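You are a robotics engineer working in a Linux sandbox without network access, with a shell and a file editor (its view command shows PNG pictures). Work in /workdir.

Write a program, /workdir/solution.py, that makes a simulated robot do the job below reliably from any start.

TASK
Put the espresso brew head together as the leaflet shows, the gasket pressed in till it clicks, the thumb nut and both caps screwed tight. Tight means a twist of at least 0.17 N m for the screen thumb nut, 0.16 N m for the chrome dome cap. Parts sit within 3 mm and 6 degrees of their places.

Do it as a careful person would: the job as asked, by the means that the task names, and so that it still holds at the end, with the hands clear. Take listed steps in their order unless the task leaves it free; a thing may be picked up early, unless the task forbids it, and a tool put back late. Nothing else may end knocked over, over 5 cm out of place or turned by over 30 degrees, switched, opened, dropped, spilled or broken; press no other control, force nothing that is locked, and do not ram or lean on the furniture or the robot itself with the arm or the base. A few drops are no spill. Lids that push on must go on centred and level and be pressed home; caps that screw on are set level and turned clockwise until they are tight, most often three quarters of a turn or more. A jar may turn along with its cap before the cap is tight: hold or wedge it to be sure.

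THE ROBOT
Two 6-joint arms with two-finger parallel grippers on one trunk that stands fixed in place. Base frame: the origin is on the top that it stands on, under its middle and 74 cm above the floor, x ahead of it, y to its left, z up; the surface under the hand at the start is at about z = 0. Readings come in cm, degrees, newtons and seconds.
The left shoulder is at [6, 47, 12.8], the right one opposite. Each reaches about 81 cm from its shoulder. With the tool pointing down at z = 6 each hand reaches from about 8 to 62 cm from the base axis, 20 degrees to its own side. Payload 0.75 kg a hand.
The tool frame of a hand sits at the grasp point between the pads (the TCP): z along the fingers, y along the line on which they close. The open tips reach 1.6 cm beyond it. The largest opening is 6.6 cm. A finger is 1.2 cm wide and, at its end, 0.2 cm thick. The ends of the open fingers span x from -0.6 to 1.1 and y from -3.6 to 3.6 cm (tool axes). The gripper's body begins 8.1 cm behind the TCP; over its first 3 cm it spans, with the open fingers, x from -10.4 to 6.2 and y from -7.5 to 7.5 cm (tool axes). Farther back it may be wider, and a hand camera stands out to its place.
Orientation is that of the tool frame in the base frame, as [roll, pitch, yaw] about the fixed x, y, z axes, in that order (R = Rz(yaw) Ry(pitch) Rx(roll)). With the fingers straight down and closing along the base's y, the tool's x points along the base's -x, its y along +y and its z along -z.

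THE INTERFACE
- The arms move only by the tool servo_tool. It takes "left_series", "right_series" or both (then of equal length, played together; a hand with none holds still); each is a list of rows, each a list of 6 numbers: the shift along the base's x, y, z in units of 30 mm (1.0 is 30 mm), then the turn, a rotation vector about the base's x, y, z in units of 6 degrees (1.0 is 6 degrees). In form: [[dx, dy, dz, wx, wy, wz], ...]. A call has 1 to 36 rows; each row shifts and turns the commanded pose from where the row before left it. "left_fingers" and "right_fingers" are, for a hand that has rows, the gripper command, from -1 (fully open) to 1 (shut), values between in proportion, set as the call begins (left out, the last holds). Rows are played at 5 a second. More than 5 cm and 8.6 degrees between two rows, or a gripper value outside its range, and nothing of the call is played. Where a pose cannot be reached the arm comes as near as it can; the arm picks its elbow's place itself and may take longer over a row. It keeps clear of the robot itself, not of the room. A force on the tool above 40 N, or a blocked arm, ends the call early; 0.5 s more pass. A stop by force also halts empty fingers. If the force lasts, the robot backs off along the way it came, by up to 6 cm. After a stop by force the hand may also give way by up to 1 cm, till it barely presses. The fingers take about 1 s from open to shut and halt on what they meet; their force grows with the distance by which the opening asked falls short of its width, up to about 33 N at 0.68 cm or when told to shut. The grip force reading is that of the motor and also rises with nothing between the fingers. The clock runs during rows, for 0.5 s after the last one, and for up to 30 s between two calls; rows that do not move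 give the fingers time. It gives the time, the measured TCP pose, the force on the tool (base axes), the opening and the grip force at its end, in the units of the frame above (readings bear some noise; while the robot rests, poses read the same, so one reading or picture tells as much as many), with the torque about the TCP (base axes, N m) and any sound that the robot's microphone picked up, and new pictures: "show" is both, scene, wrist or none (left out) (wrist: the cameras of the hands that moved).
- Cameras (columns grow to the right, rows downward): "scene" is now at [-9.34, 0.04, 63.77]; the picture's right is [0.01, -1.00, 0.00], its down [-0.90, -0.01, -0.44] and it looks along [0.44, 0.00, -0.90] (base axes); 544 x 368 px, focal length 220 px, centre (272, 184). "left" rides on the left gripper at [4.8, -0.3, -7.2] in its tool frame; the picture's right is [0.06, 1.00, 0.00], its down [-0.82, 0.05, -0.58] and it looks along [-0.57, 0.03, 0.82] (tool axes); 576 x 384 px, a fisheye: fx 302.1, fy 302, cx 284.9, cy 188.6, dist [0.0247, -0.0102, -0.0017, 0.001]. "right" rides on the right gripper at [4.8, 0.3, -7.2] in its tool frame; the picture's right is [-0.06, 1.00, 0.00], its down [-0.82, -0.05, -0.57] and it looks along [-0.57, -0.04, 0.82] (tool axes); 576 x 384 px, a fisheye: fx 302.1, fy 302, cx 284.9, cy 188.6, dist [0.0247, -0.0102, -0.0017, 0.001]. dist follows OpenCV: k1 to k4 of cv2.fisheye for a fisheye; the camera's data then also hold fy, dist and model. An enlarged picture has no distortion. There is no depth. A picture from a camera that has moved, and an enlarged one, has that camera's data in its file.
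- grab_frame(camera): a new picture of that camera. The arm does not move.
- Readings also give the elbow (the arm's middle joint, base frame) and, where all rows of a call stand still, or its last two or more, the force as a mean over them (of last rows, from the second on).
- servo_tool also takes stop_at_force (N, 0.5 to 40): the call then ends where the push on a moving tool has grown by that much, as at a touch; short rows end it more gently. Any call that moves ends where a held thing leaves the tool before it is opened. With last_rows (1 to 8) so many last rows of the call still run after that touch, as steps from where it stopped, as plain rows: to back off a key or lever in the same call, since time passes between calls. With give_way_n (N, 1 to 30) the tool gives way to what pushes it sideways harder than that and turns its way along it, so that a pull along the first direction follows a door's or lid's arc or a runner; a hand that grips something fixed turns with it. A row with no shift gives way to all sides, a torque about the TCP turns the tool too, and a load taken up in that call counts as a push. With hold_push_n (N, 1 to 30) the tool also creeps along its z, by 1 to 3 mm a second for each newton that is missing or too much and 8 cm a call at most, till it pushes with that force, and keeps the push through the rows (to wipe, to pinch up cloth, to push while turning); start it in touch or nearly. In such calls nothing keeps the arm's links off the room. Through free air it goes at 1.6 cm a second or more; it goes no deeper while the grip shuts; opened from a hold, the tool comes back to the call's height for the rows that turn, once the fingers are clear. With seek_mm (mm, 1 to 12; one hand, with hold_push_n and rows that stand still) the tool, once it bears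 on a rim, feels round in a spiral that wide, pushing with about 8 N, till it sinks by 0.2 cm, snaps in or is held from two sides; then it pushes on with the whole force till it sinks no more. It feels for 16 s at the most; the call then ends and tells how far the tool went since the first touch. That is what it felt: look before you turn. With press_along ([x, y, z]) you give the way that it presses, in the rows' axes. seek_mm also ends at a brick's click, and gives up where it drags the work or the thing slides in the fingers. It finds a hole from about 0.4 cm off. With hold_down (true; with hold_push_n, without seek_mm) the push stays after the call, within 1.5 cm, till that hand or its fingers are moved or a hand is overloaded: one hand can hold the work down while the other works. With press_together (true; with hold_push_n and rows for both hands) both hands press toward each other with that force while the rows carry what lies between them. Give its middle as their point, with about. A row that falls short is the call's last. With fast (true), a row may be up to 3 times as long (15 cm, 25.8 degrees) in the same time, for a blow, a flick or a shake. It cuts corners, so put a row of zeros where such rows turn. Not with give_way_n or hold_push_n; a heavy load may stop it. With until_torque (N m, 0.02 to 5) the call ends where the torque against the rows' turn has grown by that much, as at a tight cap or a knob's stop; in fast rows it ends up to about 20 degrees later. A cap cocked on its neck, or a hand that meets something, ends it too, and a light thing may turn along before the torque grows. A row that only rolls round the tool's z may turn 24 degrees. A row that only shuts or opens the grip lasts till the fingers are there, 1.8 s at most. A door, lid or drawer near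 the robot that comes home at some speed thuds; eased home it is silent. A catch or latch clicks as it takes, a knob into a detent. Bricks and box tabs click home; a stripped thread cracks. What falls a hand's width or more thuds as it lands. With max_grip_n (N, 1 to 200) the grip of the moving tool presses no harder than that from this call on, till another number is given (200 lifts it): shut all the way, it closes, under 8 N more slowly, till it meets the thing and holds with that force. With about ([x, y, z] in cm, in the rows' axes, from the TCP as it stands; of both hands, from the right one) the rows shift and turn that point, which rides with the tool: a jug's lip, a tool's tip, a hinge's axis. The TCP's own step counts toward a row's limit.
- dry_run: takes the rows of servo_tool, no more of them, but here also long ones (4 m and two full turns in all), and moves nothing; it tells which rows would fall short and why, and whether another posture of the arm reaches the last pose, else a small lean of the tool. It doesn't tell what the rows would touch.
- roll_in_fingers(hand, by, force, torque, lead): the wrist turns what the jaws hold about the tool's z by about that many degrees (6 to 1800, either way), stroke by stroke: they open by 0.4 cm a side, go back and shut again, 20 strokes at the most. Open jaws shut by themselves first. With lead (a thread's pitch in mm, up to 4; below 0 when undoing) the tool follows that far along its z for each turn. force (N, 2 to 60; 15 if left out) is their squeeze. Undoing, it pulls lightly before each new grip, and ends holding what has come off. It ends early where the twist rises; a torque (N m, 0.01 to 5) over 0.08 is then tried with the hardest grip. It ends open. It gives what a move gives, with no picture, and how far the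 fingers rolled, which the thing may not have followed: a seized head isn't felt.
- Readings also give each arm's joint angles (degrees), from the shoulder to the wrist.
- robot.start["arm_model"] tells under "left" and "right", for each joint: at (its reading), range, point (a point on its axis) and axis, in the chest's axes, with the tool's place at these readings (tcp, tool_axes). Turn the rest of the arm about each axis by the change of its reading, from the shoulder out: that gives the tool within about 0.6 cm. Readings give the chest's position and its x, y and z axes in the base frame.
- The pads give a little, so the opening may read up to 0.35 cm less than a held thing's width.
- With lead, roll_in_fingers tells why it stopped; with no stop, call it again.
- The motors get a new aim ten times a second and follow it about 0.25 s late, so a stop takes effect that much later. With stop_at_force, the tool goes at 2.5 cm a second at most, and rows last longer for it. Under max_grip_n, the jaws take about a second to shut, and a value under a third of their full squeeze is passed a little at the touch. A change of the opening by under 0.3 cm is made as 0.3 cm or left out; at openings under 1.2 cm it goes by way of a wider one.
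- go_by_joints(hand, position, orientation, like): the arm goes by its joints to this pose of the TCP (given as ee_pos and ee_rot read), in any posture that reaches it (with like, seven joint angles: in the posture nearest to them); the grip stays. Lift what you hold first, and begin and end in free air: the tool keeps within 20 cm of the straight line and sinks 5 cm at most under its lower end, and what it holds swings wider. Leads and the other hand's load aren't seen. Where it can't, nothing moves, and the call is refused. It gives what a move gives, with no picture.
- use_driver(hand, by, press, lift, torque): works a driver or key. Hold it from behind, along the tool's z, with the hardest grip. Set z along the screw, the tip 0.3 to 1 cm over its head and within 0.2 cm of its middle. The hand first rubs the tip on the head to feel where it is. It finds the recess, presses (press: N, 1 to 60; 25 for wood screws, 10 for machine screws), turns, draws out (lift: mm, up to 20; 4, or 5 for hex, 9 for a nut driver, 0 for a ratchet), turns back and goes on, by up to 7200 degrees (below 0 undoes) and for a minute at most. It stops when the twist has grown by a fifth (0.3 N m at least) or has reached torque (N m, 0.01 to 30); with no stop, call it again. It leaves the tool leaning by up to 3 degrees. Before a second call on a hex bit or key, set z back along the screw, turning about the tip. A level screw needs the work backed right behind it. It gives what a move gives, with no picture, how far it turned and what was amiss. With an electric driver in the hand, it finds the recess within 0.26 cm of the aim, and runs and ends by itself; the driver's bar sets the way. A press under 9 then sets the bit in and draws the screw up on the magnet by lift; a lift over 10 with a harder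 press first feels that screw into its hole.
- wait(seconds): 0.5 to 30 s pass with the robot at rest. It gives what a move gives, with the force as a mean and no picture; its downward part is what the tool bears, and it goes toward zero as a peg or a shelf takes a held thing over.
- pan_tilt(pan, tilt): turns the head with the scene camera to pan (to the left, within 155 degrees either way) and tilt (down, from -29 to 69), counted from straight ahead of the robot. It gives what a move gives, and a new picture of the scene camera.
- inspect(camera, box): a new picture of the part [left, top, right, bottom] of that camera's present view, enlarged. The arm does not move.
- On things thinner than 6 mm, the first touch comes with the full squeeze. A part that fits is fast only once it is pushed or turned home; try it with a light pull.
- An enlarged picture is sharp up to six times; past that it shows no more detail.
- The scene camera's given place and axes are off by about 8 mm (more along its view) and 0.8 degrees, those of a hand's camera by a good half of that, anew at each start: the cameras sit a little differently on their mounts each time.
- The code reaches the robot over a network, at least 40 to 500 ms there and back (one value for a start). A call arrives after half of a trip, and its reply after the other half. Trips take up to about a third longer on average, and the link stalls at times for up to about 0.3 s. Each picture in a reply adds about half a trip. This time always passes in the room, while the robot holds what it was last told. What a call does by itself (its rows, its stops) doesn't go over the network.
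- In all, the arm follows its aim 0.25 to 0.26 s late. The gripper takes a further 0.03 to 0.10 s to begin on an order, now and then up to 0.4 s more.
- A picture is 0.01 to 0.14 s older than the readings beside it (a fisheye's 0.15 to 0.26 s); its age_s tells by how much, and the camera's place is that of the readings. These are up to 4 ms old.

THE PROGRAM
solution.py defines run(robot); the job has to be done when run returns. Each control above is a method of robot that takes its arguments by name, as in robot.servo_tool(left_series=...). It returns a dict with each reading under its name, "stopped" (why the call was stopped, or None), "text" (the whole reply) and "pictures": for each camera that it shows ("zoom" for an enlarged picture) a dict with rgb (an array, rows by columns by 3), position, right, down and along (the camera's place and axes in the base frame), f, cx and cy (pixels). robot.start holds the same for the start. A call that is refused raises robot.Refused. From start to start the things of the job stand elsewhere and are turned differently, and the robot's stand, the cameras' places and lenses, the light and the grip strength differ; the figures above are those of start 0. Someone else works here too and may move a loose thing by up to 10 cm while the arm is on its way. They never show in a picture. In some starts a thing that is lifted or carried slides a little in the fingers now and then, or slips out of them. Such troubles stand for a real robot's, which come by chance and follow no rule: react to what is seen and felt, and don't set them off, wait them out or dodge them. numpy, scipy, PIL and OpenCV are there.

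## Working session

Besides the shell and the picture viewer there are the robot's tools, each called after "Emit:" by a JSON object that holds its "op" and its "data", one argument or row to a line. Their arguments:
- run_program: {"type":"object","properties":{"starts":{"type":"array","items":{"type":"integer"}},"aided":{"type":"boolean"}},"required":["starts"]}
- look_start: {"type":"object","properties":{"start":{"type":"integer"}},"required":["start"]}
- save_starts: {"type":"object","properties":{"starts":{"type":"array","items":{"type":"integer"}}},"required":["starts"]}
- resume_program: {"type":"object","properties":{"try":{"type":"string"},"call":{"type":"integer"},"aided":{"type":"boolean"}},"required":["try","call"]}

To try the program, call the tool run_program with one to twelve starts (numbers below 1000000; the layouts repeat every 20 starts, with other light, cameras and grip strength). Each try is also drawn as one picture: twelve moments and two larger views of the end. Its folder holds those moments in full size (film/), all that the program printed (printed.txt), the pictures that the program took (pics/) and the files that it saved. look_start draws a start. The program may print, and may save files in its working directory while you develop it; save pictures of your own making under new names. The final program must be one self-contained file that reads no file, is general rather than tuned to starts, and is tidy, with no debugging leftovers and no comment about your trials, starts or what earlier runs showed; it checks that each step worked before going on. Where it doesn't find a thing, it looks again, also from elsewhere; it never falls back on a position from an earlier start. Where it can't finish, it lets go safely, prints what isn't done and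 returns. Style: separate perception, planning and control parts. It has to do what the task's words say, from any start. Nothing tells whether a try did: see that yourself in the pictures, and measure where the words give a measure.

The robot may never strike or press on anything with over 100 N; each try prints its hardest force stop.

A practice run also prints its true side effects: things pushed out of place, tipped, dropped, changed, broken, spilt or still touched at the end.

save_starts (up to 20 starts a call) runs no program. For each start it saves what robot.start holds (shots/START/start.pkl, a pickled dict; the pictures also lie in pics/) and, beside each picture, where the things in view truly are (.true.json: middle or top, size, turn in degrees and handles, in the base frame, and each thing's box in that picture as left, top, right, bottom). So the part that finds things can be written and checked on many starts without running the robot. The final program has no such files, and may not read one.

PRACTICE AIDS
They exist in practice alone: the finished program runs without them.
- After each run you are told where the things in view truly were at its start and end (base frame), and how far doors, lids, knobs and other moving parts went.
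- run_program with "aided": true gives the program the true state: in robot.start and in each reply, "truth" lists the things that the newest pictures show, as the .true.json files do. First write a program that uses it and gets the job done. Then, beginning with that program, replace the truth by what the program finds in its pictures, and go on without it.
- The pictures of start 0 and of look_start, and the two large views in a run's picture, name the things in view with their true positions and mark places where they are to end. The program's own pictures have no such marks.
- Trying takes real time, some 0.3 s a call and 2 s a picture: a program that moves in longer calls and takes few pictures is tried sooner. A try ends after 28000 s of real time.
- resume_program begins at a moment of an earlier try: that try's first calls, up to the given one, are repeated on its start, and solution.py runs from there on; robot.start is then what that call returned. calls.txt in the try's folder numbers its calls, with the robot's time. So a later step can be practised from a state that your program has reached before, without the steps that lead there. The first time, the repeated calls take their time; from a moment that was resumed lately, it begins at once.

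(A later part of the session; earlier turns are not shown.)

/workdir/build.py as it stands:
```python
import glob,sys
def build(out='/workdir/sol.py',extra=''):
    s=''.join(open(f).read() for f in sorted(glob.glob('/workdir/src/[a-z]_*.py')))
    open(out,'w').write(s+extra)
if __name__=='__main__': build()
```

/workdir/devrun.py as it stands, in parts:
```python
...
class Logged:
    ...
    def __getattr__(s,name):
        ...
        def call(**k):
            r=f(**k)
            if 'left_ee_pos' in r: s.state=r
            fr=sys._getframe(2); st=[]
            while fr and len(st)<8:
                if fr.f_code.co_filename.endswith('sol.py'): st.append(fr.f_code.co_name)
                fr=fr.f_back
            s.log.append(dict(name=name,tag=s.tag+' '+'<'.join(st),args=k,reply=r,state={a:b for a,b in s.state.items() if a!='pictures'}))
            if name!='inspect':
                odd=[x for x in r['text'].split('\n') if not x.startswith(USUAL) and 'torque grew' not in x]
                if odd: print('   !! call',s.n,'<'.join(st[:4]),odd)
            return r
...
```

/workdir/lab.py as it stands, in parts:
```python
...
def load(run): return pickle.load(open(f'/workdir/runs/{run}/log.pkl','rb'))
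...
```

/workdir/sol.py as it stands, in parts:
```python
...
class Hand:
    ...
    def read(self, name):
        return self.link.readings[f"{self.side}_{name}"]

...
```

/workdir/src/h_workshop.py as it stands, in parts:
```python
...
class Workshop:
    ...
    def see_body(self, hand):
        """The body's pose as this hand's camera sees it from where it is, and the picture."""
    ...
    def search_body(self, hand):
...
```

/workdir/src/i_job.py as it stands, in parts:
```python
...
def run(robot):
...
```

```bash
cd /workdir && cat src/f_plan.py
```

```text
# ======================================================================================
# Planning: what an arm reaches, what is in its way, and how to take and carry a part
# ======================================================================================

FULL_SPAN = 59.8        # shoulder to wrist, a little short of a straight arm
TRAVEL_HEIGHT = 17.0    # of the tool, with a held part well above the brew head


def stance_of(side, tool):
    """A pose about the shoulder: radius, bearing, height, twist, lean outward and sideways."""
    out = tool[:3, 3] - SHOULDERS[side]
    lean = turn_onto(-UP, tool[:3, 2])
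    twist = wrap(heading(turn(-lean) @ tool[:3, 1]) - 90 - heading(out))
    lean = turn(-UP * heading(out)) @ lean
    return np.array([norm(out[:2]), heading(out), tool[2, 3], twist, -lean[1], lean[0]])


def pose_of(side, stance):
    radius, bearing, height, twist, lean_out, lean_aside = stance
    position = flat(SHOULDERS[side]) + radius * towards(bearing) + height * UP
    return pose(position, turn(UP * bearing) @ turn([lean_aside, -lean_out, 0]) @ fingers_down(twist))


def overreach(model, tool):
    """By how much a pose is beyond the arm's stretch or its wrist's range; 0 or less is fine."""
    reading = model.reading_for(tool)
    points, axes = skeleton(model.side, reading)
    pitch = angle_between(axes[3], axes[5])
    return max(norm(points[3] - points[0]) - FULL_SPAN, (pitch - 121) / 3, (18 - pitch) / 3,
               (angle_between(axes[4], reading[:3, 1]) - 160) / 3,
               10 - norm((points[3] - points[0])[:2]))


def leaned_into_reach(model, tool):
    """The pose with the least added outward lean that the arm can take."""
    stance = stance_of(model.side, tool)
    for _ in range(25):
        if overreach(model, pose_of(model.side, stance)) <= 0:
            break
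        stance[4] += 2
    return pose_of(model.side, stance)


def solid(xs, ys, zs, spacing=3.0):
    """Points all through a box."""
    return box_corners(*(np.linspace(*ends, int(np.ptp(ends) / spacing) + 2) for ends in (xs, ys, zs)))


HAND_POINTS = np.concatenate([solid((-10.4, 0), (-3, 3), (-8.1, -11)),
                              solid((-3, 3), (-7.5, 7.5), (-8.1, -14)),
                              solid((3, 6.4), (-2, 2), (-6.2, -12)),
                              solid((-3, 3), (-3, 3), (-14, -23))])


def finger_points(gap):
    return np.concatenate([finger_corners(half, length)
                           for half in (-gap / 2, gap / 2) for length in (2, 4, 6)])


def outside_box(points, low, high):
    beyond = np.maximum(np.subtract(low, points), points - np.asarray(high))
    return norm(np.maximum(beyond, 0), axis=-1) + np.minimum(beyond.max(-1), 0)


def outside_post(points, centre, radius, height):
    radial = norm(points[:, :2] - centre[:2], axis=1)
    return outside_box(np.c_[radial, points[:, 2]], (-99, -99), (radius, height))


def distance_map(mask):
    """For each cell of the table, how far it is outside a marked area (negative inside)."""
    mask = mask.astype(np.uint8)
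    return cv2.distanceTransform(1 - mask, cv2.DIST_L2, 5) - cv2.distanceTransform(mask, cv2.DIST_L2, 5)


def look_up(layer, x, y):
    column = np.clip(np.round(x - Table.XS[0]), 0, len(Table.XS) - 1).astype(int)
    row = np.clip(np.round(y - Table.YS[0]), 0, len(Table.YS) - 1).astype(int)
    return layer[row, column]


class Room:
    """The things that a hand has to keep clear of, but for a part at apart_from."""

    CELLS = np.stack(np.meshgrid(Table.XS, Table.YS, [0]), -1)[:, :, 0]

    def __init__(self, table, body, apart_from=None):
        self.body = body
        self.parts = [(group[0].place, group[0].kind.shape) for group in table.clusters()]
        covered = ~table.bare
        if apart_from is not None:
            self.parts = [part for part in self.parts if norm(flat(part[0] - apart_from)) > 2.5]
        self.to_clutter = distance_map(covered)
        # Whatever large hides the far side of the table counts as the leaflet.
        hidden = covered & (self.CELLS[..., 0] > 38)
        if body is not None:
            hidden &= outside_box(carry(inv(body), self.CELLS), -BOARD, BOARD) > 2
        self.to_leaflet = distance_map(cv2.morphologyEx(hidden.astype(np.uint8), cv2.MORPH_OPEN, np.ones((7, 7))))

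    def clearance(self, points):
        """The least distance from these points to anything that stands on the table."""
        x, y, z = points.T
        gaps = [np.maximum(look_up(self.to_leaflet, x - 0.25 * z, y) - 1, z - 28), z + 1,
                outside_post(points, np.zeros(2), 5.5, 9), np.hypot(x + 0.12 * z, y) - 3]
        for shoulder in SHOULDERS.values():
            gaps += [outside_post(points, shoulder, 11, 2), outside_post(points, shoulder, 7.5, 18)]
        if self.body is not None:
            local = carry(inv(self.body), points)
            gaps += [outside_box(local, -BOARD, BOARD), outside_box(local, (-9.1, -3.6, 0), (11.5, 3.6, 9))]
        gaps += [outside_post(points, place, shape.radius, shape.height) for place, shape in self.parts]
        return np.min(gaps)


def between_stances(side, first, last):
    count = int(np.ceil(np.max(np.abs(last - first) / [3, 3.5, 3, 7, 5, 5])))
    return [pose_of(side, stance) for stance in np.linspace(first, last, count + 1)[1:]]


def sweep(side, start, end):
    """Poses from one to another that keep within the wrist's range."""
    return between_stances(side, stance_of(side, start), stance_of(side, end))


def route(model, room, start, end):
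    """Poses that lead from one pose to another round the shoulder, drawn in as far as needed."""
    first, last = stance_of(model.side, start), stance_of(model.side, end)
    points = np.concatenate([HAND_POINTS, finger_points(6.6), [UP * 5]])
    options = []
    for limit in (99, 46, 38, 30):
        inner = [np.r_[min(stance[0], limit), stance[1:]] for stance in (first, last)]
        corners = [first, *inner, last]
        poses = [start]
        for a, b in zip(corners, corners[1:]):
            poses += between_stances(model.side, a, b)
        clearance = room.clearance(np.concatenate([carry(tool, points) for tool in poses]))
        options.append((min(clearance, 3.0) + 0.01 * limit, poses))
    poses = max(options, key=lambda option: option[0])[1]
    return [leaned_into_reach(model, tool) for tool in poses[1:-1]] + [end]


def viewpoint(model, eye, target, roll=0.0):
    """The tool pose that has the camera at eye, with the target just ahead of the fingers."""
    sight = target - eye
    rotation = fingers_down(heading(sight), angle_between(sight, -UP) - 14) @ turn(UP * roll)
    return pose(eye - rotation @ model.mount()[:3, 3], rotation)


def lookouts_round(model, room, place):
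    """Poses from which the camera sees the table all round a place."""
    bearing = heading(place - SHOULDERS[model.side])
    tools = [pose(flat(place) - 4 * towards(bearing + twist) + UP * 23, fingers_down(bearing + twist))
             for twist in (0, 100, -100)]
    return [tool for tool in (leaned_into_reach(model, tool) for tool in tools) if is_free(model, room, [tool])]


LEANS = (0, 3, 6, 9, 12, 16, 20, 25)    # of the fingers, tried in turn where the reach is short
RELAY_COST = 4.0
TIPS = np.array([0.25, 0.0, TIP_Z])     # the middle between the fingertips, in tool axes


def held_as_planned(kind, lean):
    """The pose in the tool's axes of a part that stood upright when it was gripped at this lean."""
    rotation = fingers_down(0, lean).T
    return pose([*kind.axis, TIP_Z] - rotation @ UP * (kind.shape.height - kind.depth), rotation)


def holding(held, foot, yaw, up=UP):
    """The tool pose that has a held part stand at foot, with the camera facing yaw."""
    return pose(foot, turn(turn_onto(UP, up)) @ turn(UP * yaw)) @ inv(held)


def opening_for(kind):
    return min(OPEN, kind.width + 1.8)


def is_free(model, room, tools):
    """Whether the arm reaches all of these poses with room for its hand."""
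    return (all(overreach(model, tool) <= 0 for tool in tools)
            and room.clearance(np.concatenate([carry(tool, HAND_POINTS) for tool in tools])) > 0.5)


def plan_on_table(model, room, kind, place, held):
    """The best facing to take a part from the table or to put it there: (cost, yaw), or None."""
    bearing = heading(place - SHOULDERS[model.side])
    options = []
    for twist in range(-150, 151, 15):
        tool = holding(held, place, bearing + twist)
        if not is_free(model, room, [tool, raised(tool, kind.depth + 1)]):
            continue
        fingers = room.clearance(carry(tool, finger_points(opening_for(kind))) + UP * 0.01)
        hand = room.clearance(carry(tool, HAND_POINTS))
        beside = place + np.outer([-1, 1], towards(bearing + twist + 90)) * (kind.shape.radius + 2)
        clutter = look_up(room.to_clutter, *beside[:, :2].T).min()
        if fingers > 0:
            cost = abs(twist) / 90 + 3 * max(0, 1.5 - fingers) + max(0, 3 - hand) + 0.5 * max(0, 1.5 - clutter)
            options.append((cost, bearing + twist))
    return min(options, default=None)


def plan_on_body(model, room, step, held):
    """The best facing to bring a held part to its place on the body: (cost, yaw), or None."""
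    low, high = (carry(room.body, step.foot(z)) for z in (step.seat, step.entry + 0.8))
    bearing = heading(low - SHOULDERS[model.side])
    options = []
    for twist in range(-120, 121, 15):
        tools = [holding(held, foot, bearing + twist) for foot in (low, high)]
        if is_free(model, room, tools):
            hand = room.clearance(carry(tools[0], HAND_POINTS))
            options.append((abs(twist) / 90 + max(0, 3 - hand), bearing + twist))
    return min(options, default=None)


def plan_stroke(model, room, kind, foot):
    """The grip and the facing that begin a long clockwise stroke, at the least lean; or None."""
    bearing = heading(foot - SHOULDERS[model.side])
    yaws = bearing + np.arange(140, -141, -7)
    for lean in LEANS:
        held = held_as_planned(kind, lean)
        free = [is_free(model, room, [holding(held, foot + UP * 0.6, yaw)]) for yaw in yaws]
        runs = np.split(yaws, np.flatnonzero(np.diff(free)) + 1)[0 if free[0] else 1::2]
        longest = max(runs, key=len, default=())
        if len(longest) > 14:
            return held, longest[0]
    return None


def about_axis(held, angle):
    """The motion, in the tool's axes, that turns a held part clockwise about its axis."""
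    return pivot(held[:3, 3], -angle * held[:3, 2])


def free_turn(model, room, tool, held):
    """By how much a held part can be turned clockwise in one stroke."""
    angle = 0
    while angle < 273 and is_free(model, room, [tool @ about_axis(held, angle + 7)]):
        angle += 7
    return angle


def plan_press(model, room, point, twist):
    """The pose with the least lean that has the fingertips at a point; or None."""
    for lean in LEANS:
        rotation = fingers_down(heading(point - SHOULDERS[model.side]) + twist, lean)
        tool = pose(point - rotation @ TIPS, rotation)
        if is_free(model, room, [tool, raised(tool, 1)]):
            return tool
    return None


@dataclass
class Grip:
    """How an arm is to take a part from the table."""
    cost: float
    model: ArmModel
    place: np.ndarray
    yaw: float
    lean: float


def plan_grips(model, room, kind, place, leans):
    """The grips of a part on the table, by growing lean."""
    for lean in leans:
        plan = plan_on_table(model, room, kind, place, held_as_planned(kind, lean))
        if plan is not None:
            yield Grip(plan[0] + lean / 5, model, place, plan[1], lean)


def fitting_leans(model, room, step):
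    """The leans at which an arm can do a step, each with its cost."""
    leans = {}
    for lean in LEANS[:-2]:
        plan = plan_on_body(model, room, step, held_as_planned(step.kind, lean))
        if plan is not None:
            leans[lean] = plan[0] + lean / (1 if step.pitch else 5)
    return leans


def plan_step(models, room, step, place):
    """The grip to begin a step with, and the arm that fits the part (None: the gripping one).

    If that is not None, the part has to be put down first where that arm takes it as it needs.
    """
    options, takers, fitters = [], [], []
    for model in models:
        leans = fitting_leans(model, room, step)
        direct = next(plan_grips(model, room, step.kind, place, leans), None)
        if direct is not None:
            options.append((direct.cost + leans[direct.lean], direct, None))
        takers += [grip for grip in [next(plan_grips(model, room, step.kind, place, LEANS), None)] if grip]
        fitters += [(cost, model) for cost in leans.values()]
    options += [(grip.cost + RELAY_COST + cost, grip, model) for grip in takers for cost, model in fitters]
    return min(options, key=lambda option: option[0], default=None)


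def free_places(room, models, near):
    """Bare places on the table that these arms reach with ease, the handiest first."""
    cells = Room.CELLS[::2, ::2].reshape(-1, 3)
    space = np.minimum(look_up(room.to_clutter, *cells[:, :2].T), outside_box(carry(inv(room.body), cells), -BOARD, BOARD))
    for place, shape in room.parts:
        space = np.minimum(space, norm(cells - place, axis=1) - shape.radius)
    radii = np.array([norm(flat(cells - SHOULDERS[model.side]), axis=1) for model in models])
    cost = (np.maximum(8 - space, 0) + 0.5 * np.maximum(radii.max(0) - 50, 0)
            + np.maximum(25 - radii.min(0), 0) + np.maximum(16 - norm(cells, axis=1), 0)
            + 0.05 * norm(cells - near, axis=1))
    return [cells[k] for k in np.argsort(cost) if space[k] > 3.5 and radii[:, k].max() < 58]
```

```bash
cd /workdir && cat src/g_control.py src/h_workshop.py
```

```text
# ======================================================================================
# Control: one arm with its gripper and camera
# ======================================================================================


WIDE_BOX = [90, 0, 480, 190]


class Link:
    """The robot and its latest readings."""

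    def __init__(self, robot):
        self.robot = robot
        self.readings = robot.start
        self.sounds = []

    def call(self, name, **arguments):
        reply = getattr(self.robot, name)(**arguments)
        if "left_ee_pos" in reply:
            self.readings = reply
        if reply.get("heard"):
            self.sounds.append(str(reply["heard"]))
        return reply


def camera_pose(picture):
    axes = np.array([picture["right"], picture["down"], picture["along"]]).T
    return pose(picture["position"], Rotation.from_matrix(axes).as_matrix())


@dataclass
class Load:
    kind: Kind
    pose: np.ndarray    # in the tool's axes


class Hand:
    """Takes and gives true poses; the arm model turns them into and from the robot's readings."""

    def __init__(self, link, side):
        self.link, self.side = link, side
        self.command = self.reading
        self.load = None
        picture = link.readings["pictures"][side]
        self.lens = picture["f"], np.array([picture["cx"], picture["cy"]])
        self.model = ArmModel(side, inv(self.reading) @ camera_pose(picture))

    def read(self, name):
        return self.link.readings[f"{self.side}_{name}"]

    @property
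    def reading(self):
        rotation = Rotation.from_euler("xyz", self.read("ee_rot"), degrees=True).as_matrix()
        return pose(self.read("ee_pos"), rotation)

    @property
    def tool(self):
        return self.model.true_pose(self.reading)

    @property
    def camera(self):
        return self.model.camera(self.reading)

    @property
    def gap(self):
        return self.read("finger_gap")

    @property
    def push(self):
        """How hard the tool bears down, the joints' friction included."""
        return self.link.readings.get(f"{self.side}_mean force", self.read("contact_force"))[2]

    @property
    def twist(self):
        """The torque with which the wrist turns clockwise, its friction included."""
        return -np.dot(self.read("torque"), self.reading[:3, 2])

    def play(self, commands, pace=3.5, rest=1, **options):
        """Leads the commanded pose through these poses. Gives the last reply."""
        rows = []
        for command in commands:
            step = step_between(self.command, command)
            count = int(max(norm(step[:3]) / pace, norm(step[3:]) / 8)) + 1
            rows += [list(step / count / [3, 3, 3, 6, 6, 6])] * count
            self.command = command
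        rows += [[0.0] * 6] * rest
        for first in range(0, len(rows), 36):
            reply = self.link.call("servo_tool", **{f"{self.side}_series": rows[first:first + 36]}, **options)
            if reply["stopped"] or any("out of reach" in key for key in reply):
                self.command = self.reading
                break
        return reply

    def follow(self, poses, **options):
        return self.play([self.model.reading_for(tool) for tool in poses], **options)

    def miss(self, goal):
        """The step that is still to go to a true pose."""
        return step_between(self.tool, goal)

    def nudge(self, step, **options):
        return self.play([stepped(self.command, step)], **options)

    def settle(self, goal, across=0.05, along=0.15, tries=6):
        """Corrects the command till the tool is at the goal, within these distances."""
        for _ in range(tries):
            miss = self.miss(goal)
            if norm(miss[:2]) < across and abs(miss[2]) < along and norm(miss[3:]) < 1.5:
                return True
            self.nudge(miss * [0.9, 0.9, 0.9, 0.4, 0.4, 0.4], pace=1.0)
        return False

    def approach(self, goal, across, along):
        """Goes to a pose near by with the present trail behind the command allowed for, and settles."""
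        self.nudge(self.miss(goal) * [1, 1, 0.85, 1, 1, 1], pace=1.5)
        return self.settle(goal, across, along)

    def step_down(self, goal, height):
        """One step down that also steers toward the vertical through a pose."""
        return self.nudge(np.r_[0.6 * self.miss(goal)[:2], -height, 0, 0, 0], rest=3)

    def lower(self, goal, force=4.0):
        """Steps down to a pose, or till something bears the tool. Gives the height that is left."""
        self.step_down(goal, 0.1)
        free = self.push
        for _ in range(25):
            if self.miss(goal)[2] > -0.05:
                break
            self.step_down(goal, 0.35)
            if self.push - free > force:
                self.nudge(np.r_[UP * 0.2, 0, 0, 0])
                break
        return -self.miss(goal)[2]

    def rise(self, height):
        self.nudge(np.r_[UP * height, 0, 0, 0], pace=1.5, rest=2)

    def relax(self, down=0.0):
        """Takes the strain off the arm, but for a command this far below the tool."""
        self.play([raised(self.reading, -down)], rest=2)

    def stroke(self, held, angle, torque):
        """Turns a gripped part clockwise, bearing down on it. Gives how far, and if it resisted."""
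        self.relax(down=0.7)
        start, first = self.command, self.reading
        count = int(np.ceil(angle / 7.9))
        reply = self.play([start @ about_axis(held, angle * k / count) for k in range(1, count + 1)],
                          until_torque=torque)
        turned = -np.dot(turn_of(first[:3, :3].T @ self.reading[:3, :3]), held[:3, 2])
        return (turned + 45) % 360 - 45, bool(reply["stopped"])

    def tighten(self, held, torque):
        """Turns a gripped part on by small steps, bearing down on it, till it holds this torque."""
        self.relax(down=1.2)
        twists = [0.0]
        for _ in range(10):
            self.play([self.command @ about_axis(held, 3.0)], rest=3)
            twists.append(self.twist)
            if np.mean(twists[-2:]) > torque:
                break
        self.relax()
        return np.convolve(twists, [0.5, 0.5]).max() > torque - 0.04

    def holds(self, kind):
        return -0.33 < self.gap - kind.width < 0.25

    def let_go(self, kind):
        self.set_gap(opening_for(kind))
        self.load = None
        self.rise(4)

    def set_gap(self, gap, force=200):
        order = float(np.clip(1 - 2 * gap / OPEN, -1, 1))
        return self.play([], rest=3, max_grip_n=force, **{f"{self.side}_fingers": order})

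    def look(self, point=None, radius=None, masked=True):
        """A wide picture, or an enlarged one of this radius round a point."""
        box = WIDE_BOX
        if point is not None:
            seen = carry(inv(self.camera), point)
            focal, centre = self.lens
            middle = centre + focal * unit(seen[:2]) * np.radians(angle_between(seen, UP))
            half = np.clip(focal * np.arctan(radius / norm(seen)), 45, 190)
            middle = np.clip(middle, 10, [566, 374])
            box = [int(value) for value in np.clip([middle - half, middle + half], 0, [576, 384]).ravel()]
        view = View(self.link.call("inspect", camera=self.side, box=box)["pictures"]["zoom"])
        return self.without_fingers(view) if masked else view

    def without_load(self, view):
        shape, held = self.load.kind.shape, self.load.pose
        rims = np.concatenate([round_edge(shape.radius, z)[::4, 0] for z in (0, shape.height)])
        view.cover(carry(inv(self.model.mount()) @ held, rims), margin=0.1)
        return view

    def without_fingers(self, view):
        for half in (-self.gap / 2, self.gap / 2):
            view.cover(carry(inv(self.model.mount()), finger_corners(half)), margin=0.06)
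        return view


# ======================================================================================
# The workshop: what is known of it, and the trips and looks that keep that up to date
# ======================================================================================

# Places and facings of the left hand, mirrored for the right one.
SURVEY = (((30, 38, 34), -90), ((20, 20, 33), -150), ((32, 17, 31), -90), ((40, 24, 32), -30))
PARK = (26, 46, 28)
# Where a camera looks at the body from: back toward its shoulder, aside, height, and its roll.
BODY_VIEWS = ((5, 0, 33, 0), (14, 12, 30, 35), (14, -12, 34, -35), (21, 0, 38, 0))


class Trouble(Exception):
    """The job cannot go on."""


class Setback(Exception):
    """Something went wrong that another attempt may put right."""


def for_side(side, position, yaw=0.0):
    """A fingers-down pose that is given for the left hand."""
    sign = np.sign(SHOULDERS[side][1])
    return pose(np.multiply(position, [1, sign, 1]), fingers_down(yaw * sign))


class Workshop:
    def __init__(self, robot):
        self.link = Link(robot)
        self.hands = [Hand(self.link, side) for side in SHOULDERS]
        self.models = [hand.model for hand in self.hands]
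        self.at_work = None     # the hand that is out of its parking place
        self.table = Table()
        self.body = None
        self.sightings = []
        self.loose = [step.kind for step in STEPS]
        self.fitted = []        # (place on the body, shape)

    def hand_of(self, model):
        return self.hands[self.models.index(model)]

    def room(self, apart_from=None):
        return Room(self.table, self.body, apart_from)

    def places(self, kind):
        """Where the loose parts of a kind are thought to stand."""
        return [place for each, place in zip(self.loose, self.table.assign(self.loose))
                if each is kind and place is not None]

    def travel(self, hand, goal):
        """Goes up to the travelling height, round to above the goal, and down to it."""
        if self.at_work is not hand:
            self.park()
        self.at_work = hand
        here = hand.model.true_pose(hand.command)
        shift = step_between(hand.tool, goal)
        if norm(shift[:2]) < 1.0 and norm(shift[3:]) < 20:
            hand.follow([goal], rest=2)
            return
        up, over = (leaned_into_reach(hand.model, raised(tool, max(0, TRAVEL_HEIGHT - tool[2, 3])))
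                    for tool in (here, goal))
        hand.follow([up] + route(hand.model, self.room(), up, over) + [goal], rest=2)

    def park(self):
        if self.at_work is not None:
            self.travel(self.at_work, for_side(self.at_work.side, PARK))
        self.at_work = None

    def survey(self):
        """Looks over the table with both hands, calibrates the arms and finds the things."""
        for hand in self.hands:
            x, y, _ = hand.tool[:3, 3]
            hand.follow([pose((min(x, 33), y, 31), fingers_down(0))], rest=0)
            self.at_work = hand
            self.park()
        looks = []
        for hand in self.hands:
            own = []
            for position, yaw in SURVEY:
                self.travel(hand, for_side(hand.side, position, yaw))
                own.append((hand.look(masked=False), hand.reading))
            tips = [find_tips(view, hand.model.given_mount, hand.gap) for view, _ in own]
            tips = [point for point in tips if point is not None]
            if not tips:
                raise Trouble("the fingers could not be seen")
            hand.model.tips_seen = np.median(tips, axis=0)
            own = [(hand.without_fingers(view), reading) for view, reading in own]
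            self.calibrate(hand, own)
            looks += [(hand.model, *look) for look in own]
        for model, view, reading in looks:
            self.table.add_look(view, model.camera(reading), self.body)

    def view_body(self, hand, body, behind, aside, height, roll):
        """Goes to one of the viewpoints round the body. Gives the point that it looks at."""
        middle = carry(body, UP * 2.5)
        back = unit(flat(SHOULDERS[hand.side] - middle))
        for extra in range(0, 30, 2):
            eye = flat(middle) + (behind + extra) * back + aside * np.cross(UP, back) + height * UP
            eye[0] = max(eye[0], 16)
            goal = viewpoint(hand.model, eye, middle, roll)
            if overreach(hand.model, goal) < -1:
                break
        self.travel(hand, goal)
        return middle

    def calibrate(self, hand, looks):
        """Views the body from several sides, which shows the arm's errors."""
        rough = self.body
        if rough is None:
            _, rough = max((spot_board(view, hand.model.camera(reading)) for view, reading in looks),
                           key=lambda found: found[0])
        missed = []
        for viewing in BODY_VIEWS:
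            middle = self.view_body(hand, rough if self.body is None else self.body, *viewing)
            view = hand.look(middle, 16 if self.seen_by(hand) else 19)
            if not self.sight_body(hand, view, hand.reading):
                missed.append((view, hand.reading))
        if not self.seen_by(hand):
            raise Trouble("the brew head could not be found")
        for view, reading in missed + looks:
            self.sight_body(hand, view, reading)

    def seen_by(self, hand):
        return any(sighting.model is hand.model for sighting in self.sightings)

    def sight_body(self, hand, view, reading):
        camera = hand.model.camera(reading)
        fit = None
        if self.seen_by(hand):
            guess = inv(camera) @ self.body
            ends = carry(guess, box_corners((-8, 8), (0,), (6,)))
            if guess[2, 3] < 5 or not view.shows(view.pixels(ends)).all():
                return False
            fit = refind_body(view, guess)
        fit = fit or find_body(view, camera)
        if fit is None:
            return False
        self.sightings.append(Sighting(hand.model, reading, fit))
        self.body = calibrate(self.models, self.sightings,
                              camera @ fit.frame if self.body is None else self.body)
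        return True

    def look_at_table(self, hand):
        self.table.add_look(hand.look(), hand.camera, self.body)

    def search(self, kind, near):
        """Looks round a place, and then over the whole table, till a part of this kind turns up."""
        nearest = sorted(self.hands, key=lambda hand: norm(SHOULDERS[hand.side] - near))
        lookouts = [(nearest[0], tool) for tool in lookouts_round(nearest[0].model, self.room(), near)]
        lookouts += [(hand, for_side(hand.side, *place)) for hand in nearest for place in SURVEY]
        for hand, tool in lookouts:
            self.travel(hand, tool)
            hand.set_gap(OPEN)
            self.look_at_table(hand)
            if self.places(kind):
                return

    def see_part(self, hand, kind, place, reach):
        """Where a part near this place on the table stands, from a close look."""
        shape = kind.shape
        view = hand.look(place + UP * shape.height / 2, shape.radius + shape.height / 4 + reach + 0.4)
        spread = [1, 1, 0.02 if shape.wire else 0.1, 0.4, 0.4, 0.01]
        fit = fit_part(view, inv(hand.camera) @ pose(flat(place)), shape, reach, spread)
        if fit.matches[0] < 0.35:
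            self.table.forget(place, [kind])
            raise Setback(f"the {kind.name} is not where it was seen")
        return (hand.camera @ fit.frame)[:3, 3]

    def see_load(self, hand, fresh=False):
        """Finds out how a part sits in the fingers: fresh from the table, or after it may have slid."""
        kind, held = hand.load.kind, hand.load.pose
        shape = kind.shape
        if not hand.holds(kind):
            hand.load = None
            raise Setback(f"the {kind.name} is not in the fingers")
        view = hand.look(carry(hand.tool @ held, UP * shape.height / 2), shape.radius + shape.height / 3 + 0.8)
        mount = hand.model.mount()
        fit = fit_load(view, mount, kind, held, fresh)
        hand.load.pose = mount @ fit.frame

    def see_body(self, hand):
        """The body's pose as this hand's camera sees it from where it is, and the picture."""
        view, camera = hand.look(), hand.camera
        if hand.load is not None:
            hand.without_load(view)
        fit = refind_body(view, inv(camera) @ self.body, self.fitted, (1, 1, 0.3, 0.7, 0.7, 2))
        if fit is None:
            self.search_body(hand)
            return None, view
        self.body = standing(camera @ fit.frame)
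        return camera @ fit.frame, view

    def search_body(self, hand):
        for viewing in BODY_VIEWS:
            view = hand.look(self.view_body(hand, self.body, *viewing), 22)
            if hand.load is not None:
                hand.without_load(view)
            fit = (refind_body(view, inv(hand.camera) @ self.body, self.fitted)
                   or find_body(view, hand.camera, self.fitted))
            if fit is not None:
                self.body = standing(hand.camera @ fit.frame)
                return
        raise Trouble("the brew head could not be found again")

    def see_on_body(self, hand, kind, body, foot):
        """The pose of a part that should stand at foot on the body; None if it is not about there."""
        shape = kind.shape
        guess = body @ pose(foot)
        view = hand.look(carry(guess, UP * shape.height * 0.7), shape.radius + shape.height / 4 + 1.0)
        others = [(place - foot, other) for place, other in (*BODY, *self.fitted)]
        fit = fit_part(view, inv(hand.camera) @ guess, shape, 0.5, [0.15, 0.15, 0.3, 1, 1, 0.01], others)
        return hand.camera @ fit.frame if fit.matches[0] > 0.35 else None
```

```bash
cd /workdir && cat src/i_job.py; cat solution.py; cat sheet.py; cat lab.py
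```

```text
# ======================================================================================
# The job
# ======================================================================================

HARDEST_GRIP = 200
TIGHT = 0.27        # N m beyond the wrist's friction, well over what the nut and the caps need
SNUG = 0.12         # N m, the rise at which a running stroke ends
HARDEST_PRESS = 36  # N


class Assembler:
    def __init__(self, shop):
        self.shop = shop

    def do(self, step):
        """Carries out one step of the leaflet and checks it."""
        for _ in range(10):
            try:
                hand = self.fetch(step)
                body = self.insert(hand, step)
                break
            except Setback as setback:
                print(f"{step.text}: {setback}")
                self.empty_hands()
        else:
            raise Trouble("too many attempts failed")
        self.shop.loose.remove(step.kind)
        if step.pitch:
            self.screw(hand, step, body)
        hand.let_go(step.kind)
        self.check_seat(hand, step)
        if step.pressed:
            self.press(hand, step)
        self.shop.fitted.append((step.foot(step.seat), step.kind.shape))

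    def fetch(self, step):
        """Gets the step's part into a hand that can fit it, by way of the table if need be."""
        shop = self.shop
        for _ in range(3):
            if not shop.places(step.kind):
                shop.search(step.kind, (shop.at_work or shop.hands[0]).tool[:3, 3])
            plans = [plan_step(shop.models, shop.room(place), step, place) for place in shop.places(step.kind)]
            if not any(plans):
                raise Trouble(f"no {step.kind.name} was found within reach")
            _, grip, fitter = min(filter(None, plans), key=lambda plan: plan[0])
            hand = shop.hand_of(grip.model)
            self.take(hand, step.kind, grip)
            if fitter is None:
                return hand
            self.put_down(hand, fitter, step)
        raise Setback("no hand could take it as needed")

    def take(self, hand, kind, grip):
        shop, held = self.shop, held_as_planned(kind, grip.lean)
        above = holding(held, grip.place + UP * (6.5 - kind.shape.height + kind.depth), grip.yaw)
        shop.travel(hand, leaned_into_reach(hand.model, above))
        hand.set_gap(opening_for(kind))
        shop.look_at_table(hand)
        place = min(shop.places(kind), key=lambda each: norm(each - grip.place), default=None)
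        if place is None or norm(place - grip.place) > 2.0:
            raise Setback(f"the {kind.name} is not where it was seen")
        place = shop.see_part(hand, kind, place, 1.0)
        hand.approach(holding(held, place + UP * (kind.depth + 0.6), grip.yaw), 0.2, 0.4)
        place = shop.see_part(hand, kind, place, 0.4)
        hand.settle(holding(held, place, grip.yaw), 0.1, 0.12)
        hand.set_gap(0, kind.force)
        if not hand.holds(kind):
            hand.let_go(kind)
            shop.table.forget(place, [kind])
            raise Setback(f"the fingers did not find the {kind.name}")
        shop.table.forget(place)
        hand.load = Load(kind, inv(hand.tool) @ pose(place, turn(UP * grip.yaw)))
        shop.see_load(hand, fresh=True)

    def put_down(self, hand, fitter=None, step=None):
        """Stands the load on a free place: with a fitter, where that arm takes it for the step."""
        shop, kind, room = self.shop, hand.load.kind, self.shop.room()
        leans = fitting_leans(fitter, room, step) if fitter else ()
        for place in free_places(room, {hand.model, fitter or hand.model}, flat(hand.tool[:3, 3]))[:30]:
            plan = plan_on_table(hand.model, room, kind, place, hand.load.pose)
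            if plan and (not fitter or any(plan_grips(fitter, room, kind, place, leans))):
                break
        else:
            raise Trouble(f"there is no free place for the {kind.name}")
        shop.travel(hand, leaned_into_reach(hand.model, holding(hand.load.pose, place + UP * 3, plan[1])))
        shop.see_load(hand)
        hand.approach(holding(hand.load.pose, place + UP * 0.8, plan[1]), 0.3, 0.3)
        hand.lower(holding(hand.load.pose, place - UP * 0.6, plan[1]), 3.0)
        shop.table.spots.append(Spot(kind, flat((hand.tool @ hand.load.pose)[:3, 3]), 1.0, 25.0))
        hand.let_go(kind)

    def empty_hands(self):
        for hand in self.shop.hands:
            if hand.load is not None:
                try:
                    self.put_down(hand)
                except Setback as setback:
                    print(setback)

    def hover(self, hand, step):
        """Brings the load over its place. Gives the body as seen from there, and the facing."""
        shop = self.shop
        for _ in range(4):
            plan = plan_on_body(hand.model, shop.room(), step, hand.load.pose)
            if plan is None:
                raise Setback("its place is out of this hand's reach")
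            foot = carry(shop.body, step.foot(max(step.entry + 2.3, 10.6)))
            shop.travel(hand, leaned_into_reach(hand.model, holding(hand.load.pose, foot, plan[1])))
            shop.see_load(hand)
            body, _ = shop.see_body(hand)
            if body is not None and norm(flat(carry(body, step.site) - foot)) < 1.5:
                return body, plan[1]
        raise Setback("the brew head could not be seen from close by")

    def insert(self, hand, step):
        """Lowers the load into its place. Gives the body's pose."""
        deep_enough = step.let_go + 0.25 if step.pitch else max(step.let_go + 0.25, step.entry - 0.8)
        end = step.let_go - 0.4 if step.pitch else step.let_go
        for ahead, aside in ((0, 0), (0, 0), (0.13, 0), (-0.13, 0), (0, 0.13), (0, -0.13)):
            body, yaw = self.hover(hand, step)
            shift = turn(UP * yaw) @ [ahead, aside, 0]
            start, goal = (holding(hand.load.pose, carry(body, step.foot(z)) + shift, yaw, body[:3, 2])
                           for z in (step.entry + 0.6, end))
            hand.approach(start, 0.07, 0.25)
            if end + hand.lower(goal) < deep_enough:
                return body
            hand.rise(2)
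        raise Setback("it would not go in")

    def check_seat(self, hand, step):
        body, _ = self.shop.see_body(hand)
        part = self.shop.see_on_body(hand, step.kind, body, step.foot(step.seat))
        if part is None or norm(carry(inv(body), part[:3, 3]) - step.foot(step.seat)) > 0.35:
            raise Trouble("it does not sit in its place")

    def press(self, hand, step):
        """Presses a ring home with both fingertips, till it clicks."""
        shop, sounds = self.shop, self.shop.link.sounds
        heard = len(sounds)
        top = step.foot(step.seat + step.kind.shape.height)
        for twist in (0, 60, -60, 30):
            tool = plan_press(hand.model, shop.room(), carry(shop.body, top), twist)
            if tool is None:
                continue
            shop.travel(hand, leaned_into_reach(hand.model, raised(tool, 4)))
            hand.set_gap(2 * abs(step.kind.axis[1]) - 0.16)
            body, _ = shop.see_body(hand)
            if body is None:
                continue
            goal = pose(carry(body, top) - carry(tool, TIPS)) @ tool
            hand.approach(raised(goal, 0.9), 0.07, 0.25)
            if hand.lower(raised(goal, -0.5)) < 0.5 + 0.25:
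                for _ in range(25):
                    if len(sounds) > heard or hand.push > HARDEST_PRESS or hand.step_down(goal, 0.3)["stopped"]:
                        break
            hand.follow([raised(goal, 3)], pace=1.0)
            if len(sounds) > heard:
                return
        raise Trouble("it did not click")

    def screw(self, hand, step, body):
        """Screws down a part that stands gripped on its thread, stroke by stroke, till it is tight."""
        held, hand.load = hand.load.pose, None
        needed = 360 * (step.let_go - step.seat) / step.pitch
        turned, running = 0.0, []
        while turned < 1.5 * needed + 360:
            angle = free_turn(hand.model, self.shop.room(), hand.tool, held)
            turned_now, snug = hand.stroke(held, angle, SNUG)
            turned += max(turned_now, 20)
            if not snug:
                running.append(hand.twist)
            body = pose(flat((hand.tool @ held)[:3, 3] - carry(body, step.site))) @ body
            height = max(step.let_go - step.pitch * turned / 360, step.seat)
            held = self.regrip(hand, step, body, height, HARDEST_GRIP if snug else step.kind.force)
            if snug and hand.tighten(held, TIGHT + np.median(running + [0.05])):
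                return
        raise Trouble("it does not get tight")

    def regrip(self, hand, step, body, height, force):
        """Lets go, turns back, and grips a threaded part again on its axis. Gives its pose in hand."""
        kind = step.kind
        foot = carry(body, step.foot(height))
        plan = plan_stroke(hand.model, self.shop.room(), kind, foot)
        if plan is None:
            raise Trouble("there is no room to turn it")
        held, yaw = plan
        hand.relax()
        hand.set_gap(opening_for(kind))
        hand.follow(sweep(hand.side, hand.tool, holding(held, foot + UP * 0.3, yaw, body[:3, 2])), rest=2)
        part = self.shop.see_on_body(hand, kind, body, step.foot(height))
        if part is None:
            raise Trouble("it is no longer on its thread")
        hand.settle(holding(held, part[:3, 3], yaw, body[:3, 2]), 0.1, 0.2)
        hand.set_gap(0, force)
        if not hand.holds(kind):
            raise Trouble("the fingers did not find it")
        return held


def run(robot):
    shop = Workshop(robot)
    assembler = Assembler(shop)
    done = 0
    try:
        shop.survey()
        for step in STEPS:
            assembler.do(step)
            done += 1
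    except (Trouble, robot.Refused) as trouble:
        print(f"Stopped at '{STEPS[done].text}': {trouble}.")
        print("Not done:", "; ".join(step.text for step in STEPS[done:]))
    else:
        print("The brew head is put together.")
    assembler.empty_hands()
    shop.park()
import sys; sys.path.insert(0,'/workdir')
import devrun
def run(robot): devrun.main(robot)
import sys,pickle,cv2,numpy as np
def sheet(ims,cols,size,out,labels=None):
    rows=(len(ims)+cols-1)//cols
    M=np.zeros((rows*size,cols*size,3),np.uint8)
    for k,im in enumerate(ims):
        s=size/max(im.shape[:2]); im=cv2.resize(np.ascontiguousarray(im),None,fx=s,fy=s,interpolation=cv2.INTER_AREA if s<1 else cv2.INTER_CUBIC)[:size,:size]
        im=np.ascontiguousarray(im)
        if labels: cv2.putText(im,str(labels[k]),(2,11),cv2.FONT_HERSHEY_SIMPLEX,0.38,(255,255,0),1)
        M[k//cols*size:k//cols*size+im.shape[0],k%cols*size:k%cols*size+im.shape[1]]=im
    cv2.imwrite(out,M[...,::-1])
if __name__=='__main__':
    tag,cols,size=sys.argv[1],int(sys.argv[2]),int(sys.argv[3])
    ims=[];lab=[]
    for run in sys.argv[4:]:
        for i,l in enumerate(pickle.load(open(f'runs/{run}/log.pkl','rb'))):
            if l['name']=='inspect' and all(t in l['tag'] for t in tag.split(',')):
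                ims.append(l['reply']['pictures']['zoom']['rgb']); lab.append(run[-2:]+' %d '%i+l['tag'])
    print(len(ims)); sheet(ims,cols,size,'tmp/a.png',lab)
import pickle,json,sys,time
import build; build.build()
import sol
from sol import *
from sheet import sheet
np.set_printoptions(precision=2,suppress=True,linewidth=200)
def rpy(r): return Rotation.from_euler('xyz',r,degrees=True).as_matrix()
def load(run): return pickle.load(open(f'/workdir/runs/{run}/log.pkl','rb'))
def truth(start): return json.load(open(f'/workdir/shots/{start%20}/pics/000_scene.true.json'))['things']
def body_truth(start):
    t=truth(start)[0]; return pose(t['centre'][:2]+[0],turn(UP*t['yaw']))
def tool_of(st,h): return pose(st[h+'_ee_pos'],rpy(st[h+'_ee_rot']))
def cam_of(pic):
    u,_,v=np.linalg.svd(np.array([pic['right'],pic['down'],pic['along']]).T); return pose(pic['position'],u@v)
def draw(view,frame,outline,im=None,col=(0,255,0),s=1):
    if im is None: im=cv2.resize(np.clip(view.image,0,255).astype(np.uint8),None,fx=s,fy=s,interpolation=cv2.INTER_CUBIC)
    for u in view.pixels(carry(frame,outline[:,0])):
        if np.abs(u).max()<2000: cv2.circle(im,tuple(int(x) for x in ((u+0.5)*s-0.5)*16),16,col,-1,cv2.LINE_AA,4)
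    return im
```

```bash
cd /workdir && df -h . | tail -1 && du -sh runs && ls runs | tail -5 && ls runs/$(ls runs | tail -1) && ls runs/$(ls runs | tail -1)/pics | head; free -m
```

```text
/dev/vda        252G  3.0G   79G   4% /
1.2G	runs
024_start11
025_start11
026_start11
027_start11
028_start11
calls.txt
ck_cap2.pkl
film
film.png
log.pkl
pics
printed.txt
solution.py
510_zoom.json
510_zoom.png
516_zoom.json
516_zoom.png
526_zoom.json
526_zoom.png
538_zoom.json
538_zoom.png
551_zoom.json
551_zoom.png
               total        used        free      shared  buff/cache   available
Mem:            3984         341        3594          13         269        3643
Swap:              0           0           0
```

```bash
cd /workdir && python3 - <<'E'
import re
s=open('devrun.py').read()
s=s.replace("""            s.log.append(dict(name=name,tag=s.tag+' '+'<'.join(st),args=k,reply=r,state={a:b for a,b in s.state.items() if a!='pictures'}))""",
"""            slim=dict(r,pictures={c:{a:b for a,b in p.items() if a!='rgb'} for c,p in (r.get('pictures') or {}).items()})
            s.log.append(dict(n=s.n+1,name=name,tag=s.tag+' '+'<'.join(st),args=k,reply=slim,state={a:b for a,b in s.state.items() if a not in('pictures','truth','text')}))""")
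open('devrun.py','w').write(s)
s=open('sheet.py').read()
s=s.replace("ims.append(l['reply']['pictures']['zoom']['rgb']); lab.append(run[-2:]+' %d '%i+l['tag'])","ims.append(cv2.imread(f\"runs/{run}/pics/{l['n']:03d}_zoom.png\")[...,::-1]); lab.append(run[-2:]+' %d '%l['n']+l['tag'])")
open('sheet.py','w').write(s)
s=open('lab.py').read()
s+='''
import glob
def R(run): return glob.glob(f'/workdir/runs/{run}*')[0].split('/')[-1]
def entry(run,n): return [l for l in load(R(run)) if l['n']==n][0]
def picture(run,n):
    l=entry(run,n); return dict(l['reply']['pictures']['zoom'],rgb=cv2.imread(f"/workdir/runs/{R(run)}/pics/{n:03d}_zoom.png")[...,::-1].copy())
'''
open('lab.py','w').write(s)

s=open('src/h_workshop.py').read()
s=s.replace('''        """The body's pose as this hand's camera sees it from where it is, and the picture."""''','''        """The body's pose as this hand's camera sees it from here; None if it had to be sought."""''')
s=s.replace("""            self.search_body(hand)
            return None, view""","""            self.search_body(hand)
            return None""").replace("return camera @ fit.frame, view","return camera @ fit.frame")
open('src/h_workshop.py','w').write(s)
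s=open('src/i_job.py').read()
s=s.replace("body, _ = shop.see_body(hand)","body = shop.see_body(hand)").replace("body, _ = self.shop.see_body(hand)","body = self.shop.see_body(hand)")
open('src/i_job.py','w').write(s)
E
python3 build.py && python3 -c "import devrun" && git add -A >/dev/null 2>&1; git commit -qm "first full job logic" ; git status --short | head -3; cat .gitignore
```

```text
runs/
shots/
tmp/
__pycache__/
pics/
start0/bash: git: command not found
bash: git: command not found
```

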